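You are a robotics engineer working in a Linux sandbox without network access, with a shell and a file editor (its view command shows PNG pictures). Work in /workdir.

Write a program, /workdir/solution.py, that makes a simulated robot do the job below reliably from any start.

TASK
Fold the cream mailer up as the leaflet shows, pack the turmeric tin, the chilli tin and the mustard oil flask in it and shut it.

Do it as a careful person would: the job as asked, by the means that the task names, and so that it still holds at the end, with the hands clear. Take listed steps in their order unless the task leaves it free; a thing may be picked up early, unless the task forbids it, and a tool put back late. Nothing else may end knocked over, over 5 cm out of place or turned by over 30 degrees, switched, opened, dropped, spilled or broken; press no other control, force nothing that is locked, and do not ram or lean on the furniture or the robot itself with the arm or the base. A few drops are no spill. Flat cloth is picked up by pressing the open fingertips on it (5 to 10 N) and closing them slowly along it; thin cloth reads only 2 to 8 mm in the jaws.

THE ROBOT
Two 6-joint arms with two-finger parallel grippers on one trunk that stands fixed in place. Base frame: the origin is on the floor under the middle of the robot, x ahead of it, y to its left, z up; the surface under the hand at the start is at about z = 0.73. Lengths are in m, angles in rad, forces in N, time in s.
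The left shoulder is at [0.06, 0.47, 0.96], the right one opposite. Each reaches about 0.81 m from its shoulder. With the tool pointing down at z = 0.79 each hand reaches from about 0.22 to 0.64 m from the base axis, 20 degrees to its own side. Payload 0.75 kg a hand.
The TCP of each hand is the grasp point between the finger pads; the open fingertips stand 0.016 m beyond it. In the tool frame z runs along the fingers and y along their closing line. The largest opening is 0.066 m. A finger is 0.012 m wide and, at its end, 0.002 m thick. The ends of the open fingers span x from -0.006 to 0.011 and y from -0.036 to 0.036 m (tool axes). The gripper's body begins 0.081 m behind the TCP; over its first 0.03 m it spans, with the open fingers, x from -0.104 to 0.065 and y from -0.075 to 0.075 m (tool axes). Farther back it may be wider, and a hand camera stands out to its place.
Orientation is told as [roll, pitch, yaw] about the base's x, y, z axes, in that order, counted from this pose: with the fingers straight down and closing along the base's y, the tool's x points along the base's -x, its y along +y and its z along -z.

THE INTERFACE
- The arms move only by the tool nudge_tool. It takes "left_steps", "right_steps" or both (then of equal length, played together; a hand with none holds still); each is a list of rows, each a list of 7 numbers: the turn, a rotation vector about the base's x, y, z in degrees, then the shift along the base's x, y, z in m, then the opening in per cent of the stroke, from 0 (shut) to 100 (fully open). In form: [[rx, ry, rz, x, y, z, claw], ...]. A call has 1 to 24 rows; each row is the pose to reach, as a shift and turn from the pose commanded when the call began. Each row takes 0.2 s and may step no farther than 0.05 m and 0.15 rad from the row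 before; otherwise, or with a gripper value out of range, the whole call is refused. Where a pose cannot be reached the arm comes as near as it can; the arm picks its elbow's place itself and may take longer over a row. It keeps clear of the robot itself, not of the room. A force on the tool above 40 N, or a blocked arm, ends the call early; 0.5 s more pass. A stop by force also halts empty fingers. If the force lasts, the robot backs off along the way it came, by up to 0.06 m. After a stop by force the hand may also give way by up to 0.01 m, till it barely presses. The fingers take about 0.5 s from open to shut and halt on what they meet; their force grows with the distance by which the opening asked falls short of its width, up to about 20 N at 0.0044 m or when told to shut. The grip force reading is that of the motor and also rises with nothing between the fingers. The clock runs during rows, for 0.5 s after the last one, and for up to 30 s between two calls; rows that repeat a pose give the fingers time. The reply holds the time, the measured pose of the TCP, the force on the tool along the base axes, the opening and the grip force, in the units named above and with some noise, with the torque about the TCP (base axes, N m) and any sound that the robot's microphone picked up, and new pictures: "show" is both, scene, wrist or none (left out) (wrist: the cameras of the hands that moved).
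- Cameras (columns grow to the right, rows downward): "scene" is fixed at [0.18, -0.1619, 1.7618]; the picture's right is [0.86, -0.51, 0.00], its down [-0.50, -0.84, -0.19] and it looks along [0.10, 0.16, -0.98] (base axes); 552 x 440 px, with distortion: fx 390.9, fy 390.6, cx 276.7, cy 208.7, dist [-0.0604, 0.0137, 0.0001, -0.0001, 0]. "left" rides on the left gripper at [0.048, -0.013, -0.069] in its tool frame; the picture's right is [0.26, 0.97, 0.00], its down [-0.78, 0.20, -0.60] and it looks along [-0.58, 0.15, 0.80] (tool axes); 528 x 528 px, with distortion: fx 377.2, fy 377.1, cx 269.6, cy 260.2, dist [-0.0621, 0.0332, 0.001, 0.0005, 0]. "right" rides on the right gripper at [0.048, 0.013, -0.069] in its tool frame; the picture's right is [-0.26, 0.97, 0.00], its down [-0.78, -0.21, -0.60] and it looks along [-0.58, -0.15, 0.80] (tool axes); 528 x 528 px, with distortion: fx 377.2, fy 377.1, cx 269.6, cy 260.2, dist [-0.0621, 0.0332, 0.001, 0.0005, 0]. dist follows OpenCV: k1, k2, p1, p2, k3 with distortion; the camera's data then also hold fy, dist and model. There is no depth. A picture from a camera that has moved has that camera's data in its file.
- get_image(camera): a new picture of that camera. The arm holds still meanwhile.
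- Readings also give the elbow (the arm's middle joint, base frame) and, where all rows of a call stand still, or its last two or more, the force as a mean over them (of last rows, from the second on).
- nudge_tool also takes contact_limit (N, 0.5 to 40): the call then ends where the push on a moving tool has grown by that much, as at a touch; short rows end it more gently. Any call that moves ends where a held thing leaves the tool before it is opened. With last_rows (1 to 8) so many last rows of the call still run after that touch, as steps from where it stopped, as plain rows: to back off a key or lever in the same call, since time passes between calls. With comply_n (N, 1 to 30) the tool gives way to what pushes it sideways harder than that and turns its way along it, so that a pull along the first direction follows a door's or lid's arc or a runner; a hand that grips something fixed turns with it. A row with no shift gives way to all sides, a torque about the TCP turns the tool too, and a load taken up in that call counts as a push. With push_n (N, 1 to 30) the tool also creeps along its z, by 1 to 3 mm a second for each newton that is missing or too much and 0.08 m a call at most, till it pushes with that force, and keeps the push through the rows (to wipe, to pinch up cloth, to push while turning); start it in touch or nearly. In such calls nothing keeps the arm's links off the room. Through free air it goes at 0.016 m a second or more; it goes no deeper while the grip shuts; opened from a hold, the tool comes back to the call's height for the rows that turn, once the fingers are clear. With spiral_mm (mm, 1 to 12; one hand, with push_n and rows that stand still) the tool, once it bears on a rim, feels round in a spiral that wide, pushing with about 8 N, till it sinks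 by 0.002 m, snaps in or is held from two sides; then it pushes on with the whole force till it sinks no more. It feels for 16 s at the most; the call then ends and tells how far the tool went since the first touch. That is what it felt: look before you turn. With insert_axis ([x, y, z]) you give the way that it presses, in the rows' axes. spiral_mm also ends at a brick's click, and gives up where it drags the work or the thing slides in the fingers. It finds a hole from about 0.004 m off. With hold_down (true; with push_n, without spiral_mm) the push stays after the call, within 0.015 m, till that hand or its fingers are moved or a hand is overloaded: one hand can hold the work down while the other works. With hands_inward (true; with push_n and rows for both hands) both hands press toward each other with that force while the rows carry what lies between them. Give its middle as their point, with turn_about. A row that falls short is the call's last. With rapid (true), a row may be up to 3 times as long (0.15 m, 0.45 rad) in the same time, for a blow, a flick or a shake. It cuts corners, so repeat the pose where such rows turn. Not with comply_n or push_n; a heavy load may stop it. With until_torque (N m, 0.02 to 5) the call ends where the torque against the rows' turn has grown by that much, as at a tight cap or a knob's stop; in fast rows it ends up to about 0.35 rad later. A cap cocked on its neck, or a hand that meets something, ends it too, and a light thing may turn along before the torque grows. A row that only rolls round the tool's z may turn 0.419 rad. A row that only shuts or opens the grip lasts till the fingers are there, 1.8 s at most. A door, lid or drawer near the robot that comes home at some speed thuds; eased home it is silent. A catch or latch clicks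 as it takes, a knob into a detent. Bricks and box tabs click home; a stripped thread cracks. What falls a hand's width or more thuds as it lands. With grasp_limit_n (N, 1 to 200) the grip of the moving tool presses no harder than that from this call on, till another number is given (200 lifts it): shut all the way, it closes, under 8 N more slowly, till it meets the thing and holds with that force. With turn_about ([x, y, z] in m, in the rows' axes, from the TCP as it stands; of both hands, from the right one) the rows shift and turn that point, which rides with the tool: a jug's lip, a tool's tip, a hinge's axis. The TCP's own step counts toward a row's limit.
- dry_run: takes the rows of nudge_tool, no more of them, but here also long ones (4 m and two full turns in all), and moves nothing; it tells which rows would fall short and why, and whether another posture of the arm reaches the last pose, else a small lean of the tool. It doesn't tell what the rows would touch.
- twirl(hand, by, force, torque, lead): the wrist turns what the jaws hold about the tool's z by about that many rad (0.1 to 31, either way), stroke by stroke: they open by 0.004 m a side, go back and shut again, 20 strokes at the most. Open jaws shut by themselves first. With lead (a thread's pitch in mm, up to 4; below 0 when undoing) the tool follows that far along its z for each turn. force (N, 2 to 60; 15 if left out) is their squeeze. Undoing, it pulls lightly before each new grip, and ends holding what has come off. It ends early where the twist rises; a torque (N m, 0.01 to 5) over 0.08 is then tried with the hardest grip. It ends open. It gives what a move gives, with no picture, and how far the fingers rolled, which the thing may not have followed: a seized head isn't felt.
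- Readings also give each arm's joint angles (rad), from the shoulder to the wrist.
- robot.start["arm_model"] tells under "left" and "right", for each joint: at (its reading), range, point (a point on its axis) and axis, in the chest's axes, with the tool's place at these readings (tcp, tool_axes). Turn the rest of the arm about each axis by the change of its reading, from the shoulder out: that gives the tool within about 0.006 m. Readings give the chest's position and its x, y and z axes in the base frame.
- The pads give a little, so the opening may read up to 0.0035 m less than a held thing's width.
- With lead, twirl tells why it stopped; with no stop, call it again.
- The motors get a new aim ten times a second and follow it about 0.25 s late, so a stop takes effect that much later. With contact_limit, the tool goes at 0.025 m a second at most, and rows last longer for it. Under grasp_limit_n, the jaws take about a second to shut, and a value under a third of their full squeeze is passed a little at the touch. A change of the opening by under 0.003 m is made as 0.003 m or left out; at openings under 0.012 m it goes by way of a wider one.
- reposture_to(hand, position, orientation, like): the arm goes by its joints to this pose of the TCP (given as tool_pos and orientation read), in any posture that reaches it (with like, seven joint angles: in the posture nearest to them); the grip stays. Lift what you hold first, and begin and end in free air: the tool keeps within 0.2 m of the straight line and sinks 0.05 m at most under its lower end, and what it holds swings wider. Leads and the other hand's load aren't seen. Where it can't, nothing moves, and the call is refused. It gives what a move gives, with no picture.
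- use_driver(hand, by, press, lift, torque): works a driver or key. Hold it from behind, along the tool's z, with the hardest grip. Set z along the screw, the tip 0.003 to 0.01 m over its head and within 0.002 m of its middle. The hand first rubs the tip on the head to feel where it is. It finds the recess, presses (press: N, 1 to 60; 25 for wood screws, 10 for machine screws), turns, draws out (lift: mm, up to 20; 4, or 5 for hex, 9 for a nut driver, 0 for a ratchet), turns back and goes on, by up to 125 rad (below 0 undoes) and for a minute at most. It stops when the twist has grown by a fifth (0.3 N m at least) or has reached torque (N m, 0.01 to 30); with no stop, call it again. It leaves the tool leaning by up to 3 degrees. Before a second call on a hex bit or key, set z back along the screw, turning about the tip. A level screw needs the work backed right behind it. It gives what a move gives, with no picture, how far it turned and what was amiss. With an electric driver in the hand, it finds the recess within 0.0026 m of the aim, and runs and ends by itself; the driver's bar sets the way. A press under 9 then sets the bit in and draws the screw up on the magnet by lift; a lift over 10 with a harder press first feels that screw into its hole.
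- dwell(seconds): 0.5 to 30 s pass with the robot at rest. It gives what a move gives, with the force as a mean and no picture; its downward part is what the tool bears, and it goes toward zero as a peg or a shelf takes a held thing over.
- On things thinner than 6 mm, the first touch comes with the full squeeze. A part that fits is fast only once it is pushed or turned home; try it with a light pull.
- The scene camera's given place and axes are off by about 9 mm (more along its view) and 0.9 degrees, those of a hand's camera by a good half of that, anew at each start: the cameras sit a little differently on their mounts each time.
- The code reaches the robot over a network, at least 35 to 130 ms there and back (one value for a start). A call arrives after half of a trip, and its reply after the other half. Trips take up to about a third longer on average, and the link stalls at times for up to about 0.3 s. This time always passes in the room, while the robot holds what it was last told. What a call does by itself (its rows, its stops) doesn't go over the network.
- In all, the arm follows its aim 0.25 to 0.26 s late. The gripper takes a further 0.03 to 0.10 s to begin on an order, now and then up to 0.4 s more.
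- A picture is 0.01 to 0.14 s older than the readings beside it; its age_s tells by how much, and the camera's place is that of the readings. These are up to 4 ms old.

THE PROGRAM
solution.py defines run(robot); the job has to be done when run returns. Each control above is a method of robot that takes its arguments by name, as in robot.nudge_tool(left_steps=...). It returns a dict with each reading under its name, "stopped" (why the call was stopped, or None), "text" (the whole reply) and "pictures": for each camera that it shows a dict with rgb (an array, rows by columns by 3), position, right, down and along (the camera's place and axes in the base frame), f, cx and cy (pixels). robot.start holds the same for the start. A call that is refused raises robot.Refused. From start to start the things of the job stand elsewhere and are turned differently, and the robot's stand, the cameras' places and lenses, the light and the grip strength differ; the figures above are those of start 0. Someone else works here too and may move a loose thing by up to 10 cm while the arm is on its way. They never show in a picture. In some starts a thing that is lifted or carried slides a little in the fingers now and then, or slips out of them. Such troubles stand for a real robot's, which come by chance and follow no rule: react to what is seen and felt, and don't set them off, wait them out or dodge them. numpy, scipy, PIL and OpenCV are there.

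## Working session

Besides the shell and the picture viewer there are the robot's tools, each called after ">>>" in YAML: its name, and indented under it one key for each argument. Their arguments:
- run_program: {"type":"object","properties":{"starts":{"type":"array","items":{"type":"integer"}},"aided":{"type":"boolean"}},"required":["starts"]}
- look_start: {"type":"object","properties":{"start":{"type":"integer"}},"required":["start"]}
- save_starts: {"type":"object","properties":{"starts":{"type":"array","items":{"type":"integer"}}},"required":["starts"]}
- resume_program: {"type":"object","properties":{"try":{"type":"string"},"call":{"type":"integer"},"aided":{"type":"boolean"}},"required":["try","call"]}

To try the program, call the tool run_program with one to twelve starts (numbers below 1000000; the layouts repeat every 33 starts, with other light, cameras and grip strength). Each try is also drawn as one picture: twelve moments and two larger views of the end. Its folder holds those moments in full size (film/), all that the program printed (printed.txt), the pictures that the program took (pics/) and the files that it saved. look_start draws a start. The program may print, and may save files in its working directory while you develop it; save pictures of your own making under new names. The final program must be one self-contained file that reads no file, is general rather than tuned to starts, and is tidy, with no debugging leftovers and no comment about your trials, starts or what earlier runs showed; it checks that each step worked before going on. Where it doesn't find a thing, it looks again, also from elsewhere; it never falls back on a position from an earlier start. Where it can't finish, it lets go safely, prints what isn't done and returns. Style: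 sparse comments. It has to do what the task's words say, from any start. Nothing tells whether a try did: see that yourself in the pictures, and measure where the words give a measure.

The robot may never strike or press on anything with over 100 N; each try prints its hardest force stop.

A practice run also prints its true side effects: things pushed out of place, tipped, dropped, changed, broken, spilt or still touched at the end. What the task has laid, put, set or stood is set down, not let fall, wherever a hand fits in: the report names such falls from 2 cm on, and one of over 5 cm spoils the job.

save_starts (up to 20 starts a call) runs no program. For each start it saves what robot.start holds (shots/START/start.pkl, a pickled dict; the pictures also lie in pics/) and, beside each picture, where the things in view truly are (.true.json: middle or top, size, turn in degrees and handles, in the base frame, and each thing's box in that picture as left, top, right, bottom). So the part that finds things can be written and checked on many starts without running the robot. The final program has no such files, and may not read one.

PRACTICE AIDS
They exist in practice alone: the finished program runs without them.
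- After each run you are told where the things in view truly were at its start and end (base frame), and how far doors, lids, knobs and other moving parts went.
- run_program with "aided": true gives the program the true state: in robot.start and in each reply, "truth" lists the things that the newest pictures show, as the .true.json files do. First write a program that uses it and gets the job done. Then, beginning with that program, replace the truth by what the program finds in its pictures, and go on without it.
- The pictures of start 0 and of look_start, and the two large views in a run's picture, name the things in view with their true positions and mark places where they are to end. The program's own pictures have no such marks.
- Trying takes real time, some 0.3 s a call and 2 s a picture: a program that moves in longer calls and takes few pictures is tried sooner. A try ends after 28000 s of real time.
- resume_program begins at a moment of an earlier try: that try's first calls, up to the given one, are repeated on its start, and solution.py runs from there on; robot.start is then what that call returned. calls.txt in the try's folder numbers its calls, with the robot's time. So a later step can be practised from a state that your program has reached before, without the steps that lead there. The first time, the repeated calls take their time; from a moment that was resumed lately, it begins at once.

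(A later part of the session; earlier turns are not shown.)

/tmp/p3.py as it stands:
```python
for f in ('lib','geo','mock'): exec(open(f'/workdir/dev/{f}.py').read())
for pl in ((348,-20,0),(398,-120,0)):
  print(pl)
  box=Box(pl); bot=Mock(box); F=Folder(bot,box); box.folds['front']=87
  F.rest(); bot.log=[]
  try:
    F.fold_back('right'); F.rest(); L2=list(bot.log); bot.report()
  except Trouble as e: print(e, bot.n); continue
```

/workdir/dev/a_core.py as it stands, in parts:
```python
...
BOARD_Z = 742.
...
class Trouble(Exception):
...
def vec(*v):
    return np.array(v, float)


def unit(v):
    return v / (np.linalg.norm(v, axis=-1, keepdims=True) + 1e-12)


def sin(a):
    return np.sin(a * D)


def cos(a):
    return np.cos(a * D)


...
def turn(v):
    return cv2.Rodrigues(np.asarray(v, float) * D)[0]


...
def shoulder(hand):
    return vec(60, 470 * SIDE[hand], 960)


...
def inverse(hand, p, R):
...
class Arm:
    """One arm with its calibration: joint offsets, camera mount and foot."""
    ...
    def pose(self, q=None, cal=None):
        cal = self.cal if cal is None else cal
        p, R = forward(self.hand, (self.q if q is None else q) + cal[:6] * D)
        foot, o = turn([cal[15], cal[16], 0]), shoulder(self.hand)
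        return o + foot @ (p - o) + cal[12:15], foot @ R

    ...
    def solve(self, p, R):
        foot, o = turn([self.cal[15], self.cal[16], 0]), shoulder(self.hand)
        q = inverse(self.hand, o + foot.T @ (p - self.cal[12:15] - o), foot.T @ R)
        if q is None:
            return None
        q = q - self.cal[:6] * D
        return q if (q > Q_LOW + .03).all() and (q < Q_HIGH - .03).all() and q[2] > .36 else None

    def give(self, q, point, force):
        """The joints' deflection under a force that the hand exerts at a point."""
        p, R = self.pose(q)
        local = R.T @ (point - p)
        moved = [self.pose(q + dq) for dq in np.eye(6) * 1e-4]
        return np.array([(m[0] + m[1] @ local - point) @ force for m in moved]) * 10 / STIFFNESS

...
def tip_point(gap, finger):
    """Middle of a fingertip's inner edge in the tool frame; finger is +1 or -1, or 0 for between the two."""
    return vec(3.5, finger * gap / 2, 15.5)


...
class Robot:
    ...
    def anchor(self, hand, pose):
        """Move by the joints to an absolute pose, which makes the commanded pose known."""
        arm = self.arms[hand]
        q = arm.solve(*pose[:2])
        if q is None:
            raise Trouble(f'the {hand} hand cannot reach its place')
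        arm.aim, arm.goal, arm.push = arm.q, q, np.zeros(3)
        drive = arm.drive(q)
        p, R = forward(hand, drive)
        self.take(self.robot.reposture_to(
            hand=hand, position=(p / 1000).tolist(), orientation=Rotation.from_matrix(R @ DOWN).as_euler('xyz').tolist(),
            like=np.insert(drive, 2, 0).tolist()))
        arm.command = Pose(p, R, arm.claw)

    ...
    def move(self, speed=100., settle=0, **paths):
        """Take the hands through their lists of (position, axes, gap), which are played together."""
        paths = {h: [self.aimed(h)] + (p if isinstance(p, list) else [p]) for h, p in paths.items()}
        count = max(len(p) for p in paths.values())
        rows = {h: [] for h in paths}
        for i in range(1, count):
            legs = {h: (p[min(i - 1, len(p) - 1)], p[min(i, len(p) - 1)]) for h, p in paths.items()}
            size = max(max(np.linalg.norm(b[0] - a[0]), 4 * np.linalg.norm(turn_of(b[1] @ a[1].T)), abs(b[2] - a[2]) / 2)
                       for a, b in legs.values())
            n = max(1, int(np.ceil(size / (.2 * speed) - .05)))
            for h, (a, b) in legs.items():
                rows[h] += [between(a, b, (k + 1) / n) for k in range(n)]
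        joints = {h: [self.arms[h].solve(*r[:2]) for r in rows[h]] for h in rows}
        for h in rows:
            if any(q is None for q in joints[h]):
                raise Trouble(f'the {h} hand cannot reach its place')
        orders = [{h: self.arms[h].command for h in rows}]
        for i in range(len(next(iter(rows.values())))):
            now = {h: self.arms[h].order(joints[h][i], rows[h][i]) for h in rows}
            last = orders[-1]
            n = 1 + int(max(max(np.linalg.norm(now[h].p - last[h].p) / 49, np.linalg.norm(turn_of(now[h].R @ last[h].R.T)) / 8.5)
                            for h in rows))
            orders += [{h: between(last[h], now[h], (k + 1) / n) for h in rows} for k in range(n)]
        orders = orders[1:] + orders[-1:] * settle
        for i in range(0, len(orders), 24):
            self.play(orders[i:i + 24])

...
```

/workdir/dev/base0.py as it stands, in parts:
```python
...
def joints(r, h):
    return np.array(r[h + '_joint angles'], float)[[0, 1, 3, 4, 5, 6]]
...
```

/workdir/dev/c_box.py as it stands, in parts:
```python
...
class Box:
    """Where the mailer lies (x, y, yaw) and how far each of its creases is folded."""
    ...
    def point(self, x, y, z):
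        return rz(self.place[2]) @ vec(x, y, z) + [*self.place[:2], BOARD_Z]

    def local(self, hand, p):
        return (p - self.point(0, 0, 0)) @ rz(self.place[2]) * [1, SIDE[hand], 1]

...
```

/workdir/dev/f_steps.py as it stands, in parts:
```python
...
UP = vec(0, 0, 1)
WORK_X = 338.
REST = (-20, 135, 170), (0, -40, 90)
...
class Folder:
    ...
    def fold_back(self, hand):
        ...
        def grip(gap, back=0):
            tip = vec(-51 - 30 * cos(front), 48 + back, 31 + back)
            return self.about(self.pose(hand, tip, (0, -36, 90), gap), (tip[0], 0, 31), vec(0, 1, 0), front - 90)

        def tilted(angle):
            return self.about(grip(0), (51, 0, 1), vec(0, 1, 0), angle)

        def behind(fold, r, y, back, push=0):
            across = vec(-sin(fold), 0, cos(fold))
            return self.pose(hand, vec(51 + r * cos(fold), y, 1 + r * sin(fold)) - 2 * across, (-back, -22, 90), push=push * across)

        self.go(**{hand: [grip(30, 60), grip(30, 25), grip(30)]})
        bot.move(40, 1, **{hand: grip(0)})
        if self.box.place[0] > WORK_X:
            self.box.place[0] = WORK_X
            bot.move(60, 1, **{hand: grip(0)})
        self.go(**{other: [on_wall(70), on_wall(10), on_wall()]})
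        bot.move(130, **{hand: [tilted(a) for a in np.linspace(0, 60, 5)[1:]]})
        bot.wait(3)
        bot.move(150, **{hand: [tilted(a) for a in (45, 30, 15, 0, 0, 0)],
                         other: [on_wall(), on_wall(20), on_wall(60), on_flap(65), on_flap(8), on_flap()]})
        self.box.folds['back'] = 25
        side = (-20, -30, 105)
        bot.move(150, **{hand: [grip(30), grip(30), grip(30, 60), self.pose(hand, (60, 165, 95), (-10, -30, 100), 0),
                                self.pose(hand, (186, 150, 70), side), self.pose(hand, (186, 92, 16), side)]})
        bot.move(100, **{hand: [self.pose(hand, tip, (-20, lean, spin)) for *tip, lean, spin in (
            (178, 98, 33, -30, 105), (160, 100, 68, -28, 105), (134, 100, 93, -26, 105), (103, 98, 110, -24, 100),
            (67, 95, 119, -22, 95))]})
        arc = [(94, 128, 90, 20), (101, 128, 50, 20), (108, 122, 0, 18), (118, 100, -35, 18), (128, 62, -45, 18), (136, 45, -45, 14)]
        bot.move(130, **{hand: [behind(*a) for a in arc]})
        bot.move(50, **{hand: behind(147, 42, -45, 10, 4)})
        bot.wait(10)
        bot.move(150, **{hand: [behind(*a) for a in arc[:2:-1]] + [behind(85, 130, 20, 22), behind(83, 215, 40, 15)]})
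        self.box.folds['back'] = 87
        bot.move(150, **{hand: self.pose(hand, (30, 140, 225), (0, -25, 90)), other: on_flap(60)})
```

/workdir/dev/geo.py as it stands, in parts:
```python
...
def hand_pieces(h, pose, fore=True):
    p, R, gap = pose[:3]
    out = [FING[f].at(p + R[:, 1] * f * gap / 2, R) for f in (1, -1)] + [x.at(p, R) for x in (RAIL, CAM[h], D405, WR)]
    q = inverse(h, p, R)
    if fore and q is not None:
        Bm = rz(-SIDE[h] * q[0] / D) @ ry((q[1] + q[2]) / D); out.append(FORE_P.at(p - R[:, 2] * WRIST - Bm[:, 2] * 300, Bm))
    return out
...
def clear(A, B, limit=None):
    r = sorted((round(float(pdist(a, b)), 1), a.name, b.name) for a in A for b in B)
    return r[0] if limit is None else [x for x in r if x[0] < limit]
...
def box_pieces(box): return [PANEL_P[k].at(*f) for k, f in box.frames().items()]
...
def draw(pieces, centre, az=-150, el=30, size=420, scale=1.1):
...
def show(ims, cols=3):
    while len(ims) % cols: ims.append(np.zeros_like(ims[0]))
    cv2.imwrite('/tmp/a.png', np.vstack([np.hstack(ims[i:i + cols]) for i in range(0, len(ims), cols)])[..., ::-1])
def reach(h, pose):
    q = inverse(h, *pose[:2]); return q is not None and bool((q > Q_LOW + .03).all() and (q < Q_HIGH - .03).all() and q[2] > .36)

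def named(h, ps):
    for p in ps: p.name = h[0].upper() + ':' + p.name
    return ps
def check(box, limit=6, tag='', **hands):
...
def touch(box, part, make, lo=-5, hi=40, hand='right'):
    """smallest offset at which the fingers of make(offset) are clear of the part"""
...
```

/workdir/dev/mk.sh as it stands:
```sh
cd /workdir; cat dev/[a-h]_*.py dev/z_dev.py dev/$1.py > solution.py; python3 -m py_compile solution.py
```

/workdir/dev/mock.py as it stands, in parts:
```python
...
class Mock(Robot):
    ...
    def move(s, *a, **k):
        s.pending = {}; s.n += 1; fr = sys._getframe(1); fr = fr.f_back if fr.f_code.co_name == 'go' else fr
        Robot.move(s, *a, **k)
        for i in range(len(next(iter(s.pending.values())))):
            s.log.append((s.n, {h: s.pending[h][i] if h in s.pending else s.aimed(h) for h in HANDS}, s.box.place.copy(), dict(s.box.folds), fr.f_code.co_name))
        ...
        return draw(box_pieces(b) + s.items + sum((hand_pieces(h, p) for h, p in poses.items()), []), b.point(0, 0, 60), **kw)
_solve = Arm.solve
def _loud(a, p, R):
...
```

```bash
cd /workdir; python3 - <<'E'
s=open('dev/a_core.py').read()
s=s.replace('''    def give(self, q, point, force):''','''    def reach(self, pose):
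        """The joints for a pose; at the limit of its reach the hand leans a little about the fingertip."""
        tip = tip_point(pose.gap, pose.finger)
        axis = unit(np.cross(pose.R[:, 2], pose.p - shoulder(self.hand)))
        for angle in np.arange(0, 10.1, .5):
            R = turn(axis * angle) @ pose.R
            q = self.solve(pose.p + (pose.R - R) @ tip, R)
            if q is not None:
                return q
        raise Trouble(f'the {self.hand} hand cannot reach its place')

    def give(self, q, point, force):''')
s=s.replace('''        q = arm.solve(*pose[:2])
        if q is None:
            raise Trouble(f'the {hand} hand cannot reach its place')
''','''        q = arm.reach(pose)
''')
s=s.replace('''        joints = {h: [self.arms[h].solve(*r[:2]) for r in rows[h]] for h in rows}
        for h in rows:
            if any(q is None for q in joints[h]):
                raise Trouble(f'the {h} hand cannot reach its place')
''','''        joints = {h: [self.arms[h].reach(r) for r in rows[h]] for h in rows}
''')
open('dev/a_core.py','w').write(s)
s=open('dev/f_steps.py').read()
s=s.replace("side = (-20, -30, 105)","side = (-19, -34, 105)").replace("(186, 92, 16)","(185, 91, 20)").replace("(178, 98, 33, -30, 105)","(178, 97, 35, -32, 105)").replace("WORK_X = 338.","WORK_X = 335.")
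s=s.replace('''        bot.move(40, 1, **{hand: grip(0)})
        if self''','''        bot.move(40, 1, **{hand: grip(0)})
        if self''')
open('dev/f_steps.py','w').write(s)
s=open('dev/mock.py').read()
s=s[:s.index("_solve = Arm.solve")]+'''_reach = Arm.reach
def _loud(a, pose):
    if a.solve(*pose[:2]) is None: print('  LEANED', a.hand, (pose.p + pose.R @ tip_point(0, 0)).round(0), inverse(a.hand, *pose[:2]))
    return _reach(a, pose)
Arm.reach = _loud
'''
open('dev/mock.py','w').write(s)
E
python3 /tmp/p3.py | grep -v front; sh dev/mk.sh e9
```

```text
(348, -20, 0)
8 fold_back (18) q5 0.34 q6 2.04 4 R:f-1/right wing@17
9 fold_back (9) q5 0.42 q6 2.16 -3 R:f+1/right wing@1; -1 R:f-1/right wing@0
time 47.1 calls 14
(398, -120, 0)
8 fold_back (18) q5 0.40 q6 1.82 4 R:f-1/right wing@17
9 fold_back (9) q5 0.40 q6 1.95 -3 R:f+1/right wing@1; -1 R:f-1/right wing@0
time 48.7 calls 14
```

>>> resume_program:
  try: "029_start0"
  call: 49
  aided: true

```text
start 0: the program ran to its end; ended at 125 s after 33 calls; force stops 0; side effects: none; picture: runs/032_start0/film.png
truly, at the start (base frame, m): cream mailer middle [0.348, -0.02, 0.743], turned -90.0 degrees; turmeric tin middle [0.337, 0.279, 0.755], turned 24.0 degrees; cream mailer inside top [0.352, -0.02, 0.744], turned -90.0 degrees; chilli tin middle [0.468, 0.283, 0.755], turned 62.0 degrees; mustard oil flask middle [0.382, -0.343, 0.752], turned 34.0 degrees; cream mailer left inner wall middle [0.348, 0.153, 0.743], turned to -0.0 degrees (shut 90.0, open 0.0); cream mailer left wall top middle [0.348, 0.125, 0.743], turned to -0.0 degrees (shut 90.0, open 0.0); cream mailer left outer wall middle [0.348, 0.097, 0.743], turned to 0.0 degrees (shut 90.0, open 0.0); cream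 mailer right outer wall middle [0.348, -0.137, 0.743], turned to 0.0 degrees (shut 90.0, open 0.0); cream mailer left front ear middle [0.273, 0.09, 0.743], turned to -0.0 degrees (shut 90.0, open 0.0); cream mailer right wall top middle [0.348, -0.165, 0.743], turned to -0.0 degrees (shut 90.0, open 0.0); cream mailer right front ear middle [0.273, -0.13, 0.743], turned to -0.0 degrees (shut 90.0, open 0.0); cream mailer right inner wall middle [0.348, -0.193, 0.743], turned to -0.0 degrees (shut 90.0, open 0.0); cream mailer right back ear middle [0.423, -0.13, 0.743], turned to 0.0 degrees (shut 90.0, open 0.0); cream mailer left back ear middle [0.423, 0.09, 0.743], turned to 0.0 degrees (shut 90.0, open 0.0); cream mailer front wall middle [0.271, -0.02, 0.743], turned to 0.0 degrees (shut 90.0, open 0.0)
truly, at the end (base frame, m): cream mailer middle [0.334, -0.018, 0.743], turned -90.0 degrees; turmeric tin middle [0.337, 0.279, 0.755], turned 24.0 degrees; cream mailer inside top [0.338, -0.019, 0.744], turned -90.0 degrees; chilli tin middle [0.468, 0.283, 0.755], turned 62.0 degrees; mustard oil flask middle [0.382, -0.343, 0.752], turned 34.0 degrees; cream mailer left lid wing middle [0.398, 0.083, 0.846], turned to 0.9 degrees (shut 90.0, open 0.0); cream mailer right lid wing middle [0.396, -0.12, 0.846], turned to 1.0 degrees (shut 90.0, open 0.0); cream mailer left front ear middle [0.279, 0.092, 0.767], turned to -9.4 degrees (shut 90.0, open 0.0); cream mailer right front ear middle [0.278, -0.128, 0.767], turned to -9.4 degrees (shut 90.0, open 0.0); cream mailer tuck flap middle [0.405, -0.019, 0.916], turned to 0.0 degrees (shut 90.0, open 0.0); cream mailer left back ear middle [0.389, 0.092, 0.767], turned to -1.0 degrees (shut 90.0, open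 0.0); cream mailer right back ear middle [0.388, -0.129, 0.767], turned to -1.0 degrees (shut 90.0, open 0.0); cream mailer left wall top middle [0.335, 0.127, 0.743], turned to -0.1 degrees (shut 90.0, open 0.0); cream mailer left inner wall middle [0.335, 0.154, 0.743], turned to 0.2 degrees (shut 90.0, open 0.0); cream mailer left outer wall middle [0.335, 0.098, 0.743], turned to 0.0 degrees (shut 90.0, open 0.0); cream mailer right wall top middle [0.333, -0.164, 0.743], turned to 0.0 degrees (shut 90.0, open 0.0)
truly, parts that move: cream mailer left inner wall turns from 90 (shut) to 0 (open) degrees: -0 at the start, -0 to 1.7 on the way, 0.2 at the end; cream mailer left wall top turns from 90 (shut) to 0 (open) degrees: -0 at the start, -1.4 to -0 on the way, -0.1 at the end; cream mailer left outer wall turns from 90 (shut) to 0 (open) degrees: 0 at the start, -1.4 to 2.1 on the way, 0 at the end; cream mailer right outer wall turns from 90 (shut) to 0 (open) degrees: 0 at the start, 0 to 0.5 on the way, 0.3 at the end; cream mailer left front ear turns from 90 (shut) to 0 (open) degrees: -0 at the start, -9.4 to -0 on the way, -9.4 at the end; cream mailer right wall top turns from 90 (shut) to 0 (open) degrees: -0 at the start, -0 to -0 on the way, 0 at the end; cream mailer right front ear turns from 90 (shut) to 0 (open) degrees: -0 at the start, -9.4 to -0 on the way, -9.4 at the end; cream mailer right inner wall turns from 90 (shut) to 0 (open) degrees: -0 at the start, -0 to -0 on the way, -0 at the end
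'LFE': -9.4, 'RFE': -9.4}
fold_back t85 L [-10,137,169] g66 F[2,-2,0] R [-50,46,32] g1 F[3,3,-1]  [56] box [0.339, -0.02, 0.743] -90.0 0 {'FW': 87.1, 'LFE': -9.4, 'RFE': -9.4}
fold_back t87 L [84,83,5] g0 F[-6,6,23] R [-50,47,32] g1 F[3,4,-2]  [58] box [0.339, -0.02, 0.743] -90.0 0 {'FW': 86.9, 'LBE': 0.6, 'RFE': -9.4}
fold_back t90 L [85,82,5] g0 F[-4,4,20] R [24,48,104] g1 F[-4,-1,0]  [60] box [0.363, -0.022, 0.786] -90.0 56 {'BW': 56.1, 'FW': 89.9, 'LBE': 1.1, 'LLW': 0.9, 'LOW': 1.4, 'RFE': -9.4}
fold_back t94 L [85,81,5] g0 F[-3,3,20] R [26,48,104] g1 F[-4,0,0]  [62] box [0.363, -0.022, 0.786] -90.0 57 {'BW': 56.5, 'FW': 89.5, 'LBE': 1.1, 'LLW': 0.9, 'LOW': 1.5, 'RFE': -9.4}
fold_back t98 L [-13,156,5] g0 F[-2,6,27] R [-51,47,32] g1 F[3,2,0]  [64] box [0.338, -0.02, 0.743] -90.0 0 {'FW': 87.4, 'LBE': 1.1, 'LFE': -9.4, 'LIW': 1.0, 'LWT': -0.9, 'RFE': -9.4}
fold_back t102 L [-13,156,5] g0 F[0,3,28] R [186,91,23] g0 F[-6,-3,2]  [66] box [0.338, -0.02, 0.743] -90.0 0 {'BW': 24.8, 'LBE': 1.1, 'LFE': -9.4, 'LIW': 1.2, 'LWT': -1.0}
fold_back t104 L [-13,156,5] g0 F[0,2,28] R [69,96,119] g0 F[6,3,0]  [68] box [0.338, -0.02, 0.749] -90.0 3 {'LBE': -1.0, 'LFE': -9.4, 'LIW': 1.7, 'LLW': 0.9, 'LOW': 2.1, 'L': 8.4, 'RLW': 8.0}
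fold_back t107 L [-13,156,5] g0 F[-1,2,27] R [22,-46,39] g0 F[1,1,3]  [70] box [0.338, -0.02, 0.743] -90.0 0 {'BW': 132.6, 'FW': 87.3, 'LBE': -1.3, 'LFE': -9.4, 'LIW': 1.5, 'LLW': 0.9, 'LWT': -1.4, 'L': 0.9}
fold_back t108 L [-13,156,5] g0 F[-1,3,27] R [19,-46,31] g0 F[6,4,2]  [72] box [0.338, -0.02, 0.743] -90.0 0 {'BW': 143.0, 'FW': 87.3, 'LBE': -3.8, 'LFE': -9.4, 'LIW': 1.5, 'LLW': 0.9, 'LWT': -1.4, 'L': 1.4}
fold_back t119 L [-13,155,5] g0 F[-2,2,27] R [18,-45,30] g0 F[4,3,1]  [74] box [0.336, -0.021, 0.743] -91.0 0 {'BW': 143.7, 'FW': 87.3, 'LBE': -6.9, 'LFE': -9.4, 'LIW': 1.5, 'LLW': 0.9, 'LWT': -1.4, 'L': 1.4}
fold_back t121 L [-13,155,5] g0 F[0,2,27] R [79,41,214] g0 F[0,0,-2]  [76] box [0.336, -0.021, 0.744] -91.0 0 {'BW': 84.2, 'FW': 87.3, 'LBE': -1.0, 'LFE': -9.4, 'LIW': 1.7, 'LLW': 0.9, 'LOW': -1.4, 'L': 1.0, 'RLW': 1.0}
fold_back t123 L [-13,154,61] g0 F[0,0,-3] R [29,139,225] g0 F[3,2,0]  [78] box [0.334, -0.018, 0.743] -90.0 0 {'BW': 82.9, 'FW': 87.3, 'LBE': -1.0, 'LFE': -9.4, 'LLW': 0.9, 'L': 0.8, 'RLW': 1.0}
rest t125 L [-20,137,167] g66 F[0,0,-3] R [-19,136,170] g66 F[3,2,-1] [79]
REST [82] box [0.334, -0.018, 0.743] -90.0 0 {'LBE': -1.0, 'LFE': -9.4, 'LLW': 0.9, 'RBE': -1.0, 'RFE': -9.4, 'RLW': 1.0}
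checkpoint c at call 82
```

```bash
cd /workdir; cat > /tmp/p5.py <<'E'
for f in ('lib','geo','mock'): exec(open(f'/workdir/dev/{f}.py').read())
res=[]
done=dict(LOW=90,LWT=90,LIW=90,LFE=90,LBE=90,ROW=90,RWT=90,RIW=90,RFE=90,RBE=90)
for x in (-25,-12):
 for y in (35,50):
  for lx in (0,8,16,24):
   for ly in (-8,-16,-24):
    for spin in (-90,-45,0,45,90,-135,-170):
     worst=(99,); ok=True; q5=9
     for pl,h in (((335,-120,0),'left'),((335,-20,0),'left'),((335,-120,0),'right'),((325,-20,0),'right')):
        b=mk(pl,FW=88,BW=90,**done); ps=b.pose(h,(x,y,2),(lx,ly,spin))
        if not reach(h,ps): ok=False; break
        q5=min(q5,inverse(h,*ps[:2])[4])
     if not ok or q5<.3: continue
     HP=hand_pieces(h,ps,False); c=clear(HP,[p for p in box_pieces(b) if p.name!='base' and 'left' not in p.name]+[PLATE])
     inner=min(b.local(h,v)[1] for p in HP for v in p.V)
     res.append((c[0],x,y,lx,ly,spin,c[1:],round(q5,2),round(inner)))
for r in sorted(res,reverse=True)[:40]: print(r)
E
python3 /tmp/p5.py
```

```text
(3.2, -25, 35, 0, -8, 90, ('rail', 'lid'), np.float64(0.55), -16)
(3.2, -25, 35, 0, -8, -90, ('rail', 'lid'), np.float64(0.56), -59)
(3.2, -25, 35, 0, -16, 90, ('rail', 'lid'), np.float64(0.43), -3)
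(3.2, -25, 35, 0, -16, -90, ('rail', 'lid'), np.float64(0.44), -38)
(2.4, -12, 35, 8, -8, -90, ('rail', 'lid'), np.float64(0.44), -60)
(2.3, -12, 35, 8, -8, 90, ('rail', 'lid'), np.float64(0.42), -16)
(2.1, -25, 35, 0, -24, -90, ('f+1', 'right inner'), np.float64(0.38), -18)
(1.8, -25, 50, 0, -8, -90, ('f+1', 'right top'), np.float64(0.54), -44)
(1.4, -12, 50, 8, -8, -170, ('f+1', 'front'), np.float64(0.4), -13)
(1.4, -12, 35, 8, -8, -170, ('f+1', 'front'), np.float64(0.43), -28)
(1.1, -12, 50, 8, -8, -90, ('f+1', 'right inner'), np.float64(0.41), -45)
(1.0, -25, 50, 0, -8, 90, ('f+1', 'right inner'), np.float64(0.53), -1)
(0.9, -12, 50, 0, -8, -170, ('cam', 'lid'), np.float64(0.55), -13)
(0.9, -12, 35, 0, -8, -170, ('cam', 'lid'), np.float64(0.58), -28)
(0.9, -12, 35, 0, -16, -170, ('cam', 'lid'), np.float64(0.45), -14)
(0.6, -12, 50, 16, -8, -90, ('f+1', 'front'), np.float64(0.31), -45)
(0.6, -12, 35, 16, -8, 90, ('f-1', 'front'), np.float64(0.32), -16)
(0.6, -12, 35, 16, -8, -90, ('f+1', 'front'), np.float64(0.34), -60)
(0.1, -12, 50, 8, -8, 90, ('f-1', 'right inner'), np.float64(0.4), -1)
(-0.3, -12, 35, 0, -16, -135, ('rail', 'lid'), np.float64(0.46), -22)
(-0.6, -12, 35, 0, -8, 90, ('rail', 'right wing'), np.float64(0.57), -16)
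(-0.9, -25, 35, 0, -24, 90, ('f+1', 'right inner'), np.float64(0.38), 11)
(-1.1, -12, 35, 8, -8, -135, ('f+1', 'front'), np.float64(0.43), -42)
(-1.5, -12, 35, 0, -8, -90, ('rail', 'lid'), np.float64(0.59), -59)
(-1.8, -25, 50, 0, -8, -170, ('f+1', 'front'), np.float64(0.53), -13)
(-1.8, -25, 35, 0, -8, -170, ('f+1', 'front'), np.float64(0.55), -28)
(-2.7, -25, 35, 0, -16, -170, ('f+1', 'front'), np.float64(0.43), -14)
(-3.1, -25, 35, 0, -8, -135, ('f+1', 'front'), np.float64(0.56), -42)
(-3.1, -25, 35, 0, -16, -45, ('f+1', 'front'), np.float64(0.44), -22)
(-3.1, -25, 35, 0, -16, -135, ('f+1', 'front'), np.float64(0.43), -22)
(-3.3, -25, 35, 0, -8, -45, ('f+1', 'front'), np.float64(0.57), -42)
(-3.4, -25, 35, 8, -8, -90, ('f+1', 'front'), np.float64(0.42), -60)
(-3.5, -25, 50, 8, -8, 90, ('f-1', 'front'), np.float64(0.38), -1)
(-3.5, -25, 50, 8, -8, -90, ('f+1', 'front'), np.float64(0.4), -45)
(-3.5, -25, 50, 0, -8, -135, ('f+1', 'right top'), np.float64(0.54), -27)
(-3.6, -25, 50, 0, -8, -45, ('f-1', 'right inner'), np.float64(0.55), -27)
(-3.6, -25, 35, 8, -8, 90, ('f-1', 'front'), np.float64(0.41), -16)
(-3.8, -12, 50, 0, -8, -135, ('f+1', 'right top'), np.float64(0.56), -27)
(-3.8, -12, 35, 8, -8, -45, ('d405', 'tuck'), np.float64(0.44), -41)
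(-3.9, -12, 50, 8, -8, -135, ('f+1', 'right inner'), np.float64(0.41), -27)
```

```bash
cd /workdir; cat > /tmp/p6.py <<'E'
for f in ('lib','geo','mock'): exec(open(f'/workdir/dev/{f}.py').read())
import sys
end=sys.argv[1]; s=1 if end=='back' else -1
E=end[0].upper()+'E'
CASES=(((335,-120,0),'left'),((335,-20,0),'left'),((335,-120,0),'right'),((330,-20,0),'right'))
def ear_tip(a,o,r=33,z=26):
    d=vec(-s*sin(a),cos(a),0); n=vec(s*cos(a),sin(a),0)
    return vec(s*52,88,z)+d*r+n*o
def evalu(a,sl,z=26):
    q5=9; q4=[]
    for pl,h in CASES:
        ps=Box(pl).pose(h,ear_tip(a,4,z=z),sl)
        if not reach(h,ps): return None
        q=inverse(h,*ps[:2]); q5=min(q5,q[4]); q4.append(q[3])
    if q5<.3: return None
    b=mk(pl,FW=88,BW=87,**{'R'+E:a})
    make=lambda o:b.pose(h,ear_tip(a,o,z=z),sl)
    o=touch(b,f'right {end} ear',make,-5,35)
    HP=hand_pieces(h,make(o),False)
    c=clear(HP,[p for p in box_pieces(b) if p.name not in(f'right {end} ear',) and 'left' not in p.name]+[PLATE]+HOLD)
    low=min(p.V[:,2].min()-BOARD_Z for p in HP[2:])
    return round(min(c[0],low-22),1),sl,round(o,1),c,round(low),round(q5,2),np.round(q4,1),round(q[5],1)
HOLD=named('left',hand_pieces('left',Box(CASES[-1][0]).pose('left',(-23,35,2),(0,-16,90)),False))
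for a in (0,90,166):
    res=[]
    for lx in ((-12,0,12,22,32) if end=='back' else (-20,-10,0,8)):
        for ly in ((-30,-42,-52,-60) if end=='back' else (0,-10,-20,-35)):
            for sp in (-135,-90,-45,0,45,90):
                r=evalu(a,(lx,ly,sp))
                if r: res.append(r)
    print(a)
    for r in sorted(res,key=lambda r:-r[0])[:12]: print('  ',*r)
E
(python3 /tmp/p6.py back > /tmp/o1.txt &  python3 /tmp/p6.py front > /tmp/o2.txt; wait); cat /tmp/o1.txt /tmp/o2.txt
```

```text
0
   15.3 (0, -42, -90) 9.6 (15.3, 'f-1', 'right wing') 45 0.55 [1.2 1.3 1.3 1.4] -2.2
   15.2 (-12, -42, -90) 6.4 (15.2, 'f+1', 'right wing') 44 0.81 [1.  1.1 1.  1.1] -1.9
   15.1 (12, -42, -90) 13.5 (15.1, 'f-1', 'right wing') 39 0.3 [1.5 1.8 1.7 1.8] -2.7
   12.0 (-12, -42, -135) 10.5 (12.0, 'f-1', 'right wing') 39 0.81 [1.  1.1 1.  1.1] -2.7
   10.7 (0, -42, -45) 14.0 (10.7, 'rail', 'right wing') 46 0.55 [1.1 1.3 1.3 1.3] -1.4
   10.5 (12, -52, -45) 18.0 (16.3, 'f+1', 'right wing') 33 0.48 [2.  2.  1.8 2. ] -2.1
   8.1 (0, -42, 45) 14.3 (8.1, 'f+1', 'right wing') 43 0.55 [1.2 1.3 1.3 1.4] 0.1
   7.8 (12, -42, -45) 19.6 (7.8, 'f+1', 'right wing') 48 0.31 [1.5 1.8 1.7 1.8] -1.9
   7.5 (-12, -42, 90) 6.4 (16.2, 'f-1', 'right wing') 30 0.81 [1.  1.1 1.  1.1] 1.2
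   7.0 (-12, -42, 0) 9.6 (7.0, 'rail', 'right wing') 34 0.82 [1.  1.1 1.  1.1] -0.4
   7.0 (12, -42, 45) 18.4 (7.0, 'f+1', 'right wing') 35 0.31 [1.6 1.8 1.7 1.8] -0.4
   6.1 (0, -52, -45) 14.6 (18.6, 'f+1', 'right wing') 28 0.62 [1.6 1.6 1.4 1.6] -1.7
90
   10.5 (12, -52, -45) 3.6 (15.2, 'f+1', 'base') 33 0.43 [2.2 2.2 2.  2.2] -2.2
   8.0 (0, -42, -45) 4.4 (8.0, 'f-1', 'right wing') 46 0.48 [1.2 1.4 1.4 1.5] -1.5
   7.9 (0, -42, 90) 4.5 (7.9, 'rail', 'right wing') 35 0.47 [1.2 1.5 1.4 1.5] 0.8
   6.5 (0, -42, 0) 2.1 (6.5, 'rail', 'right wing') 40 0.48 [1.2 1.4 1.4 1.5] -0.7
   6.1 (0, -52, -45) 3.8 (12.7, 'f-1', 'right wing') 28 0.56 [1.7 1.8 1.6 1.8] -1.8
   4.9 (0, -52, -90) 3.9 (12.1, 'f-1', 'right wing') 27 0.56 [1.7 1.8 1.6 1.8] -2.6
   4.1 (0, -42, -90) 4.5 (4.1, 'rail', 'right wing') 45 0.48 [1.2 1.4 1.4 1.5] -2.3
   4.0 (0, -30, 0) 2.4 (4.0, 'wrist', 'right wing') 62 0.49 [0.6 0.8 1.  0.9] -0.1
   2.5 (-12, -42, -45) 4.6 (2.5, 'f-1', 'right wing') 37 0.74 [1.1 1.2 1.1 1.2] -1.2
   2.5 (-12, -52, -90) 4.1 (2.5, 'f-1', 'right wing') 26 0.76 [1.4 1.5 1.3 1.5] -2.3
   1.7 (0, -30, -45) 5.0 (1.7, 'f-1', 'right wing') 67 0.49 [0.6 0.8 1.  0.9] -0.9
   1.1 (22, -52, -45) 3.4 (14.8, 'f+1', 'right front ear') 23 0.45 [2.8 2.6 2.3 2.6] -2.6
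166
   0.2 (22, -52, -45) 4.5 (0.2, 'f-1', 'right wing') 23 0.34 [2.7 2.6 2.3 2.6] -2.5
   -2.8 (12, -60, -45) 7.9 (-0.6, 'f-1', 'right wing') 19 0.54 [2.2 2.2 2.  2.2] -2.2
   -4.3 (12, -52, -45) 8.0 (-4.3, 'f-1', 'right wing') 33 0.37 [2.  2.1 2.  2.1] -2.1
   -5.5 (12, -52, 0) 5.2 (-1.4, 'f+1', 'right wing') 17 0.37 [2.  2.1 2.  2.1] -1.3
   -5.8 (0, -52, -45) 16.8 (-5.8, 'f-1', 'right wing') 28 0.55 [1.5 1.7 1.6 1.7] -1.7
   -6.2 (-12, -52, -45) 24.1 (-6.2, 'f-1', 'right wing') 20 0.78 [1.3 1.4 1.3 1.4] -1.3
   -7.0 (0, -52, 0) 11.7 (-7.0, 'rail', 'right wing') 21 0.55 [1.5 1.7 1.6 1.7] -0.9
   -8.4 (0, -60, -45) 15.3 (-1.3, 'f-1', 'right wing') 14 0.65 [1.8 1.9 1.7 1.9] -1.8
   -9.3 (0, -42, 0) 11.6 (-9.3, 'wrist', 'right wing') 40 0.53 [1.  1.3 1.4 1.4] -0.5
   -9.4 (0, -60, -90) 7.6 (-6.1, 'f-1', 'right wing') 13 0.64 [1.8 1.9 1.7 1.9] -2.6
   -10.3 (-12, -60, -90) 16.2 (-10.2, 'f-1', 'right wing') 12 0.82 [1.6 1.6 1.4 1.6] -2.3
   -10.5 (22, -52, 0) 4.8 (4.6, 'f-1', 'back') 12 0.35 [2.7 2.6 2.3 2.6] -1.7
0
   21.1 (-20, -35, -135) 22.9 (21.1, 'f+1', 'right outer') 45 0.79 [1.  1.1 1.  1.1] -2.6
   21.1 (-10, -35, 45) 18.4 (21.1, 'f-1', 'right outer') 51 0.57 [1.1 1.2 1.2 1.3] 0.3
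   20.8 (-10, -20, -135) 17.8 (20.8, 'f+1', 'right outer') 76 0.61 [0.5 0.6 0.7 0.7] -2.1
   20.7 (-10, -20, 45) 18.3 (20.7, 'f+1', 'right outer') 85 0.62 [0.5 0.6 0.7 0.7] 1.0
   20.0 (-20, -35, -90) 16.6 (20.0, 'rail', 'right wing') 53 0.79 [1.  1.1 1.  1.1] -1.8
   19.7 (-20, -35, 0) 20.8 (21.5, 'f+1', 'right outer') 42 0.79 [1.  1.1 1.  1.1] -0.3
   19.7 (-20, -35, 90) 16.6 (20.3, 'f+1', 'right outer') 42 0.79 [1.  1.1 1.  1.1] 1.3
   18.8 (-10, -10, 90) 15.7 (18.8, 'f-1', 'right outer') 90 0.67 [0.3 0.3 0.4 0.4] 2.1
   18.5 (-10, -35, -135) 17.9 (18.5, 'rail', 'plate') 52 0.57 [1.  1.2 1.2 1.3] -2.8
   18.4 (-10, -35, 0) 16.0 (18.4, 'f+1', 'right outer') 48 0.58 [1.  1.2 1.2 1.3] -0.4
   18.0 (-10, -10, -90) 15.8 (18.0, 'f-1', 'front') 92 0.67 [0.3 0.3 0.4 0.4] -1.0
   18.0 (0, -35, 0) 12.4 (18.0, 'f+1', 'right outer') 53 0.36 [1.1 1.5 1.5 1.6] -0.7
90
   12.5 (8, -10, 45) 12.2 (12.5, 'f-1', 'front') 91 0.37 [-0.1 -0.   0.1 -0. ] 1.8
   12.3 (8, 0, 45) 17.0 (12.3, 'f-1', 'front') 100 0.57 [-0.1 -0.2 -0.2 -0.2] 1.9
   12.1 (8, -10, 90) 10.5 (12.1, 'f-1', 'front') 93 0.36 [-0.1 -0.   0.1 -0. ] 2.6
   12.0 (8, 0, -135) 16.8 (12.0, 'f+1', 'front') 99 0.57 [-0.1 -0.2 -0.2 -0.2] -1.2
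   12.0 (8, -10, -135) 12.1 (12.0, 'f+1', 'front') 91 0.37 [-0.1 -0.   0.1 -0. ] -1.4
   11.9 (8, -10, -90) 11.0 (11.9, 'f+1', 'front') 91 0.38 [-0.1 -0.   0.1 -0. ] -0.6
   11.2 (8, 0, -90) 16.4 (11.2, 'd405', 'L:cam') 99 0.57 [-0.1 -0.2 -0.2 -0.2] -0.4
   11.1 (8, 0, 90) 15.9 (11.1, 'f-1', 'front') 99 0.56 [-0.1 -0.2 -0.2 -0.2] 2.7
   10.2 (-10, -35, 0) 2.5 (10.2, 'd405', 'right wing') 48 0.65 [0.9 1.1 1.1 1.1] -0.3
   9.4 (0, -35, 0) 2.3 (9.4, 'd405', 'right wing') 53 0.43 [0.9 1.2 1.4 1.3] -0.5
   7.4 (0, -35, -45) 4.8 (7.4, 'd405', 'right wing') 59 0.43 [0.9 1.2 1.4 1.3] -1.2
   6.4 (0, 0, -135) 15.5 (6.4, 'rail', 'lid') 108 0.7 [-0. -0.  0.  0.] -1.4
166
   4.0 (-10, -10, -90) 5.9 (4.0, 'rail', 'lid') 92 0.74 [0.3 0.3 0.4 0.3] -0.9
   3.9 (-10, -10, 90) 6.0 (3.9, 'rail', 'lid') 90 0.74 [0.3 0.3 0.4 0.3] 2.3
   3.9 (-10, -20, -90) 5.2 (3.9, 'f+1', 'front') 80 0.65 [0.4 0.5 0.7 0.6] -1.1
   3.8 (-10, -20, 90) 5.2 (3.8, 'f-1', 'front') 83 0.64 [0.4 0.5 0.7 0.6] 2.0
   3.1 (0, -10, 90) 9.0 (3.1, 'f-1', 'front') 104 0.53 [0.1 0.1 0.2 0.2] 2.4
   2.9 (0, -20, 45) 15.8 (2.9, 'f-1', 'front') 81 0.42 [0.2 0.4 0.7 0.5] 1.3
   2.8 (0, -10, -135) 15.4 (2.8, 'f+1', 'front') 96 0.54 [0.1 0.1 0.2 0.1] -1.5
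   2.8 (0, -10, -90) 9.0 (2.8, 'f+1', 'front') 95 0.54 [0.1 0.1 0.2 0.1] -0.7
   2.6 (0, -20, -135) 15.8 (2.6, 'f+1', 'front') 81 0.41 [0.2 0.4 0.7 0.4] -1.8
   2.6 (8, -10, -90) 13.4 (2.6, 'f+1', 'front') 91 0.4 [-0.1 -0.1 -0.  -0.1] -0.5
   2.5 (0, -10, 45) 14.8 (2.5, 'f-1', 'front') 97 0.54 [0.1 0.1 0.2 0.2] 1.7
   2.4 (-10, -10, -135) 10.3 (2.4, 'rail', 'lid') 90 0.74 [0.3 0.3 0.4 0.3] -1.6
```

```bash
cd /workdir; cat > /tmp/p7.py <<'E'
for f in ('lib','geo','mock'): exec(open(f'/workdir/dev/{f}.py').read())
CASES=(((335,-120,0),'left'),((335,-20,0),'left'),((335,-120,0),'right'),((330,-20,0),'right'))
ims=[]
for end,s,path in (('front',-1,[(a,32,27,(3,-12,90),0,0) for a in (0,45,90,130,172)]),
                   ('back',1,[(0,33,30,(0,-58,-90),66,-1),(45,33,30,(0,-58,-90),66,-1),(90,30,30,(0,-58,-90),66,-1),(130,26,30,(0,-60,-90),66,-1),(172,23,30,(0,-60,-90),66,-1)])):
  for a,r,z,sl,gap,fi in path:
    d=vec(-s*sin(a),cos(a),0); n=vec(s*cos(a),sin(a),0)
    tipf=lambda o: vec(s*52,88,z)+d*r+n*o
    qs=[inverse(h,*Box(pl).pose(h,tipf(4),sl,gap,fi)[:2]) for pl,h in CASES]
    b=mk(CASES[-1][0],FW=88,BW=87,**{'R'+end[0].upper()+'E':a,**({'RFE':90} if s>0 else {})})
    make=lambda o:b.pose('right',tipf(o),sl,gap,fi)
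    o=touch(b,f'right {end} ear',make,-5,30)
    print(end,a,'o',round(o,1),tipf(o).round(1),'q5',np.round([q[4] for q in qs],2),'q6',np.round([q[5] for q in qs],2))
    ps=check(b,12,'   ',right=make(o),left=b.pose('left',(-23,35,2),(0,-14,90)))
    if a in(0,90,172): ims.append(draw(ps,b.point(0,-60,60),az=-140,el=35,scale=1.3))
show(ims)
E
python3 /tmp/p7.py
```

```text
front 0 o 9.3 [-61.3 120.   27. ] q5 [0.71 0.52 0.36 0.46] q6 [2.64 2.45 1.97 2.36]
    R[2.1 0.2 0.4 2.4] L[1.6 0.2 0.7 2.4] 0 R:f+1/right front ear; 5 L:rail/lid; 5 L:rail/left wing; 6 L:f+1/front; 8 R:f-1/right front ear; 11 L:f+1/left front ear
front 45 o 11.1 [-37.2 118.5  27. ] q5 [0.76 0.56 0.41 0.5 ] q6 [2.6  2.41 1.96 2.32]
    R[2.1 0.2 0.5 2.3] L[1.6 0.2 0.7 2.4] 0 R:f+1/right front ear; 4 R:f-1/right front ear; 5 L:rail/lid; 5 L:rail/left wing; 6 L:f+1/front; 11 L:f+1/left front ear
front 90 o 9.3 [-20.   97.3  27. ] q5 [0.83 0.62 0.44 0.55] q6 [2.6  2.43 2.03 2.35]
    R[1.9 0.2 0.5 2.3] L[1.6 0.2 0.7 2.4] 0 R:f-1/right front ear; 1 R:f+1/right front ear; 5 L:rail/lid; 5 L:rail/left wing; 6 L:f+1/front; 8 R:rail/right wing; 11 L:f+1/left front ear
front 130 o 12.0 [-19.8  76.6  27. ] q5 [0.88 0.65 0.45 0.57] q6 [2.64 2.49 2.11 2.41]
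    R[1.9 0.2 0.6 2.4] L[1.6 0.2 0.7 2.4] 0 R:f-1/right front ear; 5 L:rail/lid; 5 R:f+1/right front ear; 5 L:rail/left wing; 6 L:f+1/front; 7 R:rail/right wing; 8 R:rail/lid; 11 L:f+1/left front ear; 12 R:rail/tuck
front 172 o 11.2 [-36.5  57.9  27. ] q5 [0.89 0.65 0.44 0.57] q6 [2.69 2.55 2.2  2.49]
    R[1.9 0.1 0.6 2.5] L[1.6 0.2 0.7 2.4] 0 R:f-1/right front ear; 1 R:f-1/front; 5 L:rail/lid; 5 L:rail/left wing; 6 L:f+1/front; 9 R:f+1/right front ear; 10 L:cam/R:cam; 11 L:f+1/left front ear
back 0 o 9.1 [ 61.1 121.   30. ] q5 [0.73 0.85 1.02 0.9 ] q6 [-2.24 -2.45 -2.6  -2.52]
    R[ 1.9  1.6  0.9 -2.5] L[1.6 0.2 0.7 2.4] 0 R:f+1/right back ear; 5 L:rail/lid; 5 L:rail/left wing; 6 L:f+1/front; 11 L:f+1/left front ear
back 45 o 4.5 [ 31.8 114.5  30. ] q5 [0.7  0.84 1.   0.88] q6 [-2.31 -2.51 -2.67 -2.59]
    R[ 2.   1.7  0.9 -2.6] L[1.6 0.2 0.7 2.4] 0 R:f+1/right back ear; 5 L:rail/lid; 5 L:rail/left wing; 6 L:f+1/front; 11 L:f+1/left front ear
back 90 o 3.5 [22.  91.5 30. ] q5 [0.67 0.8  0.97 0.85] q6 [-2.28 -2.51 -2.68 -2.59]
    R[ 2.   1.7  0.9 -2.6] L[1.6 0.2 0.7 2.4] 0 R:f+1/right back ear; 5 L:rail/lid; 5 L:rail/left wing; 6 L:f+1/front; 11 L:f+1/left front ear
back 130 o 2.3 [30.6 73.  30. ] q5 [0.68 0.82 0.99 0.87] q6 [-2.26 -2.5  -2.67 -2.58]
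    R[ 1.9  1.8  0.9 -2.6] L[1.6 0.2 0.7 2.4] 0 R:f+1/right back ear; 5 L:rail/lid; 5 L:rail/left wing; 6 L:f+1/front; 8 R:rail/right wing; 11 R:cam/right inner; 11 L:f+1/left front ear
back 172 o 0.4 [48.4 65.3 30. ] q5 [0.68 0.81 0.99 0.86] q6 [-2.18 -2.43 -2.62 -2.52]
    R[ 1.8  1.7  0.9 -2.5] L[1.6 0.2 0.7 2.4] 0 R:f+1/right back ear; 2 R:rail/right wing; 3 R:f+1/back; 5 R:f+1/lid; 5 L:rail/lid; 5 L:rail/left wing; 5 R:f+1/right wing; 6 L:f+1/front; 11 L:f+1/left front ear; 12 R:cam/right inner
```

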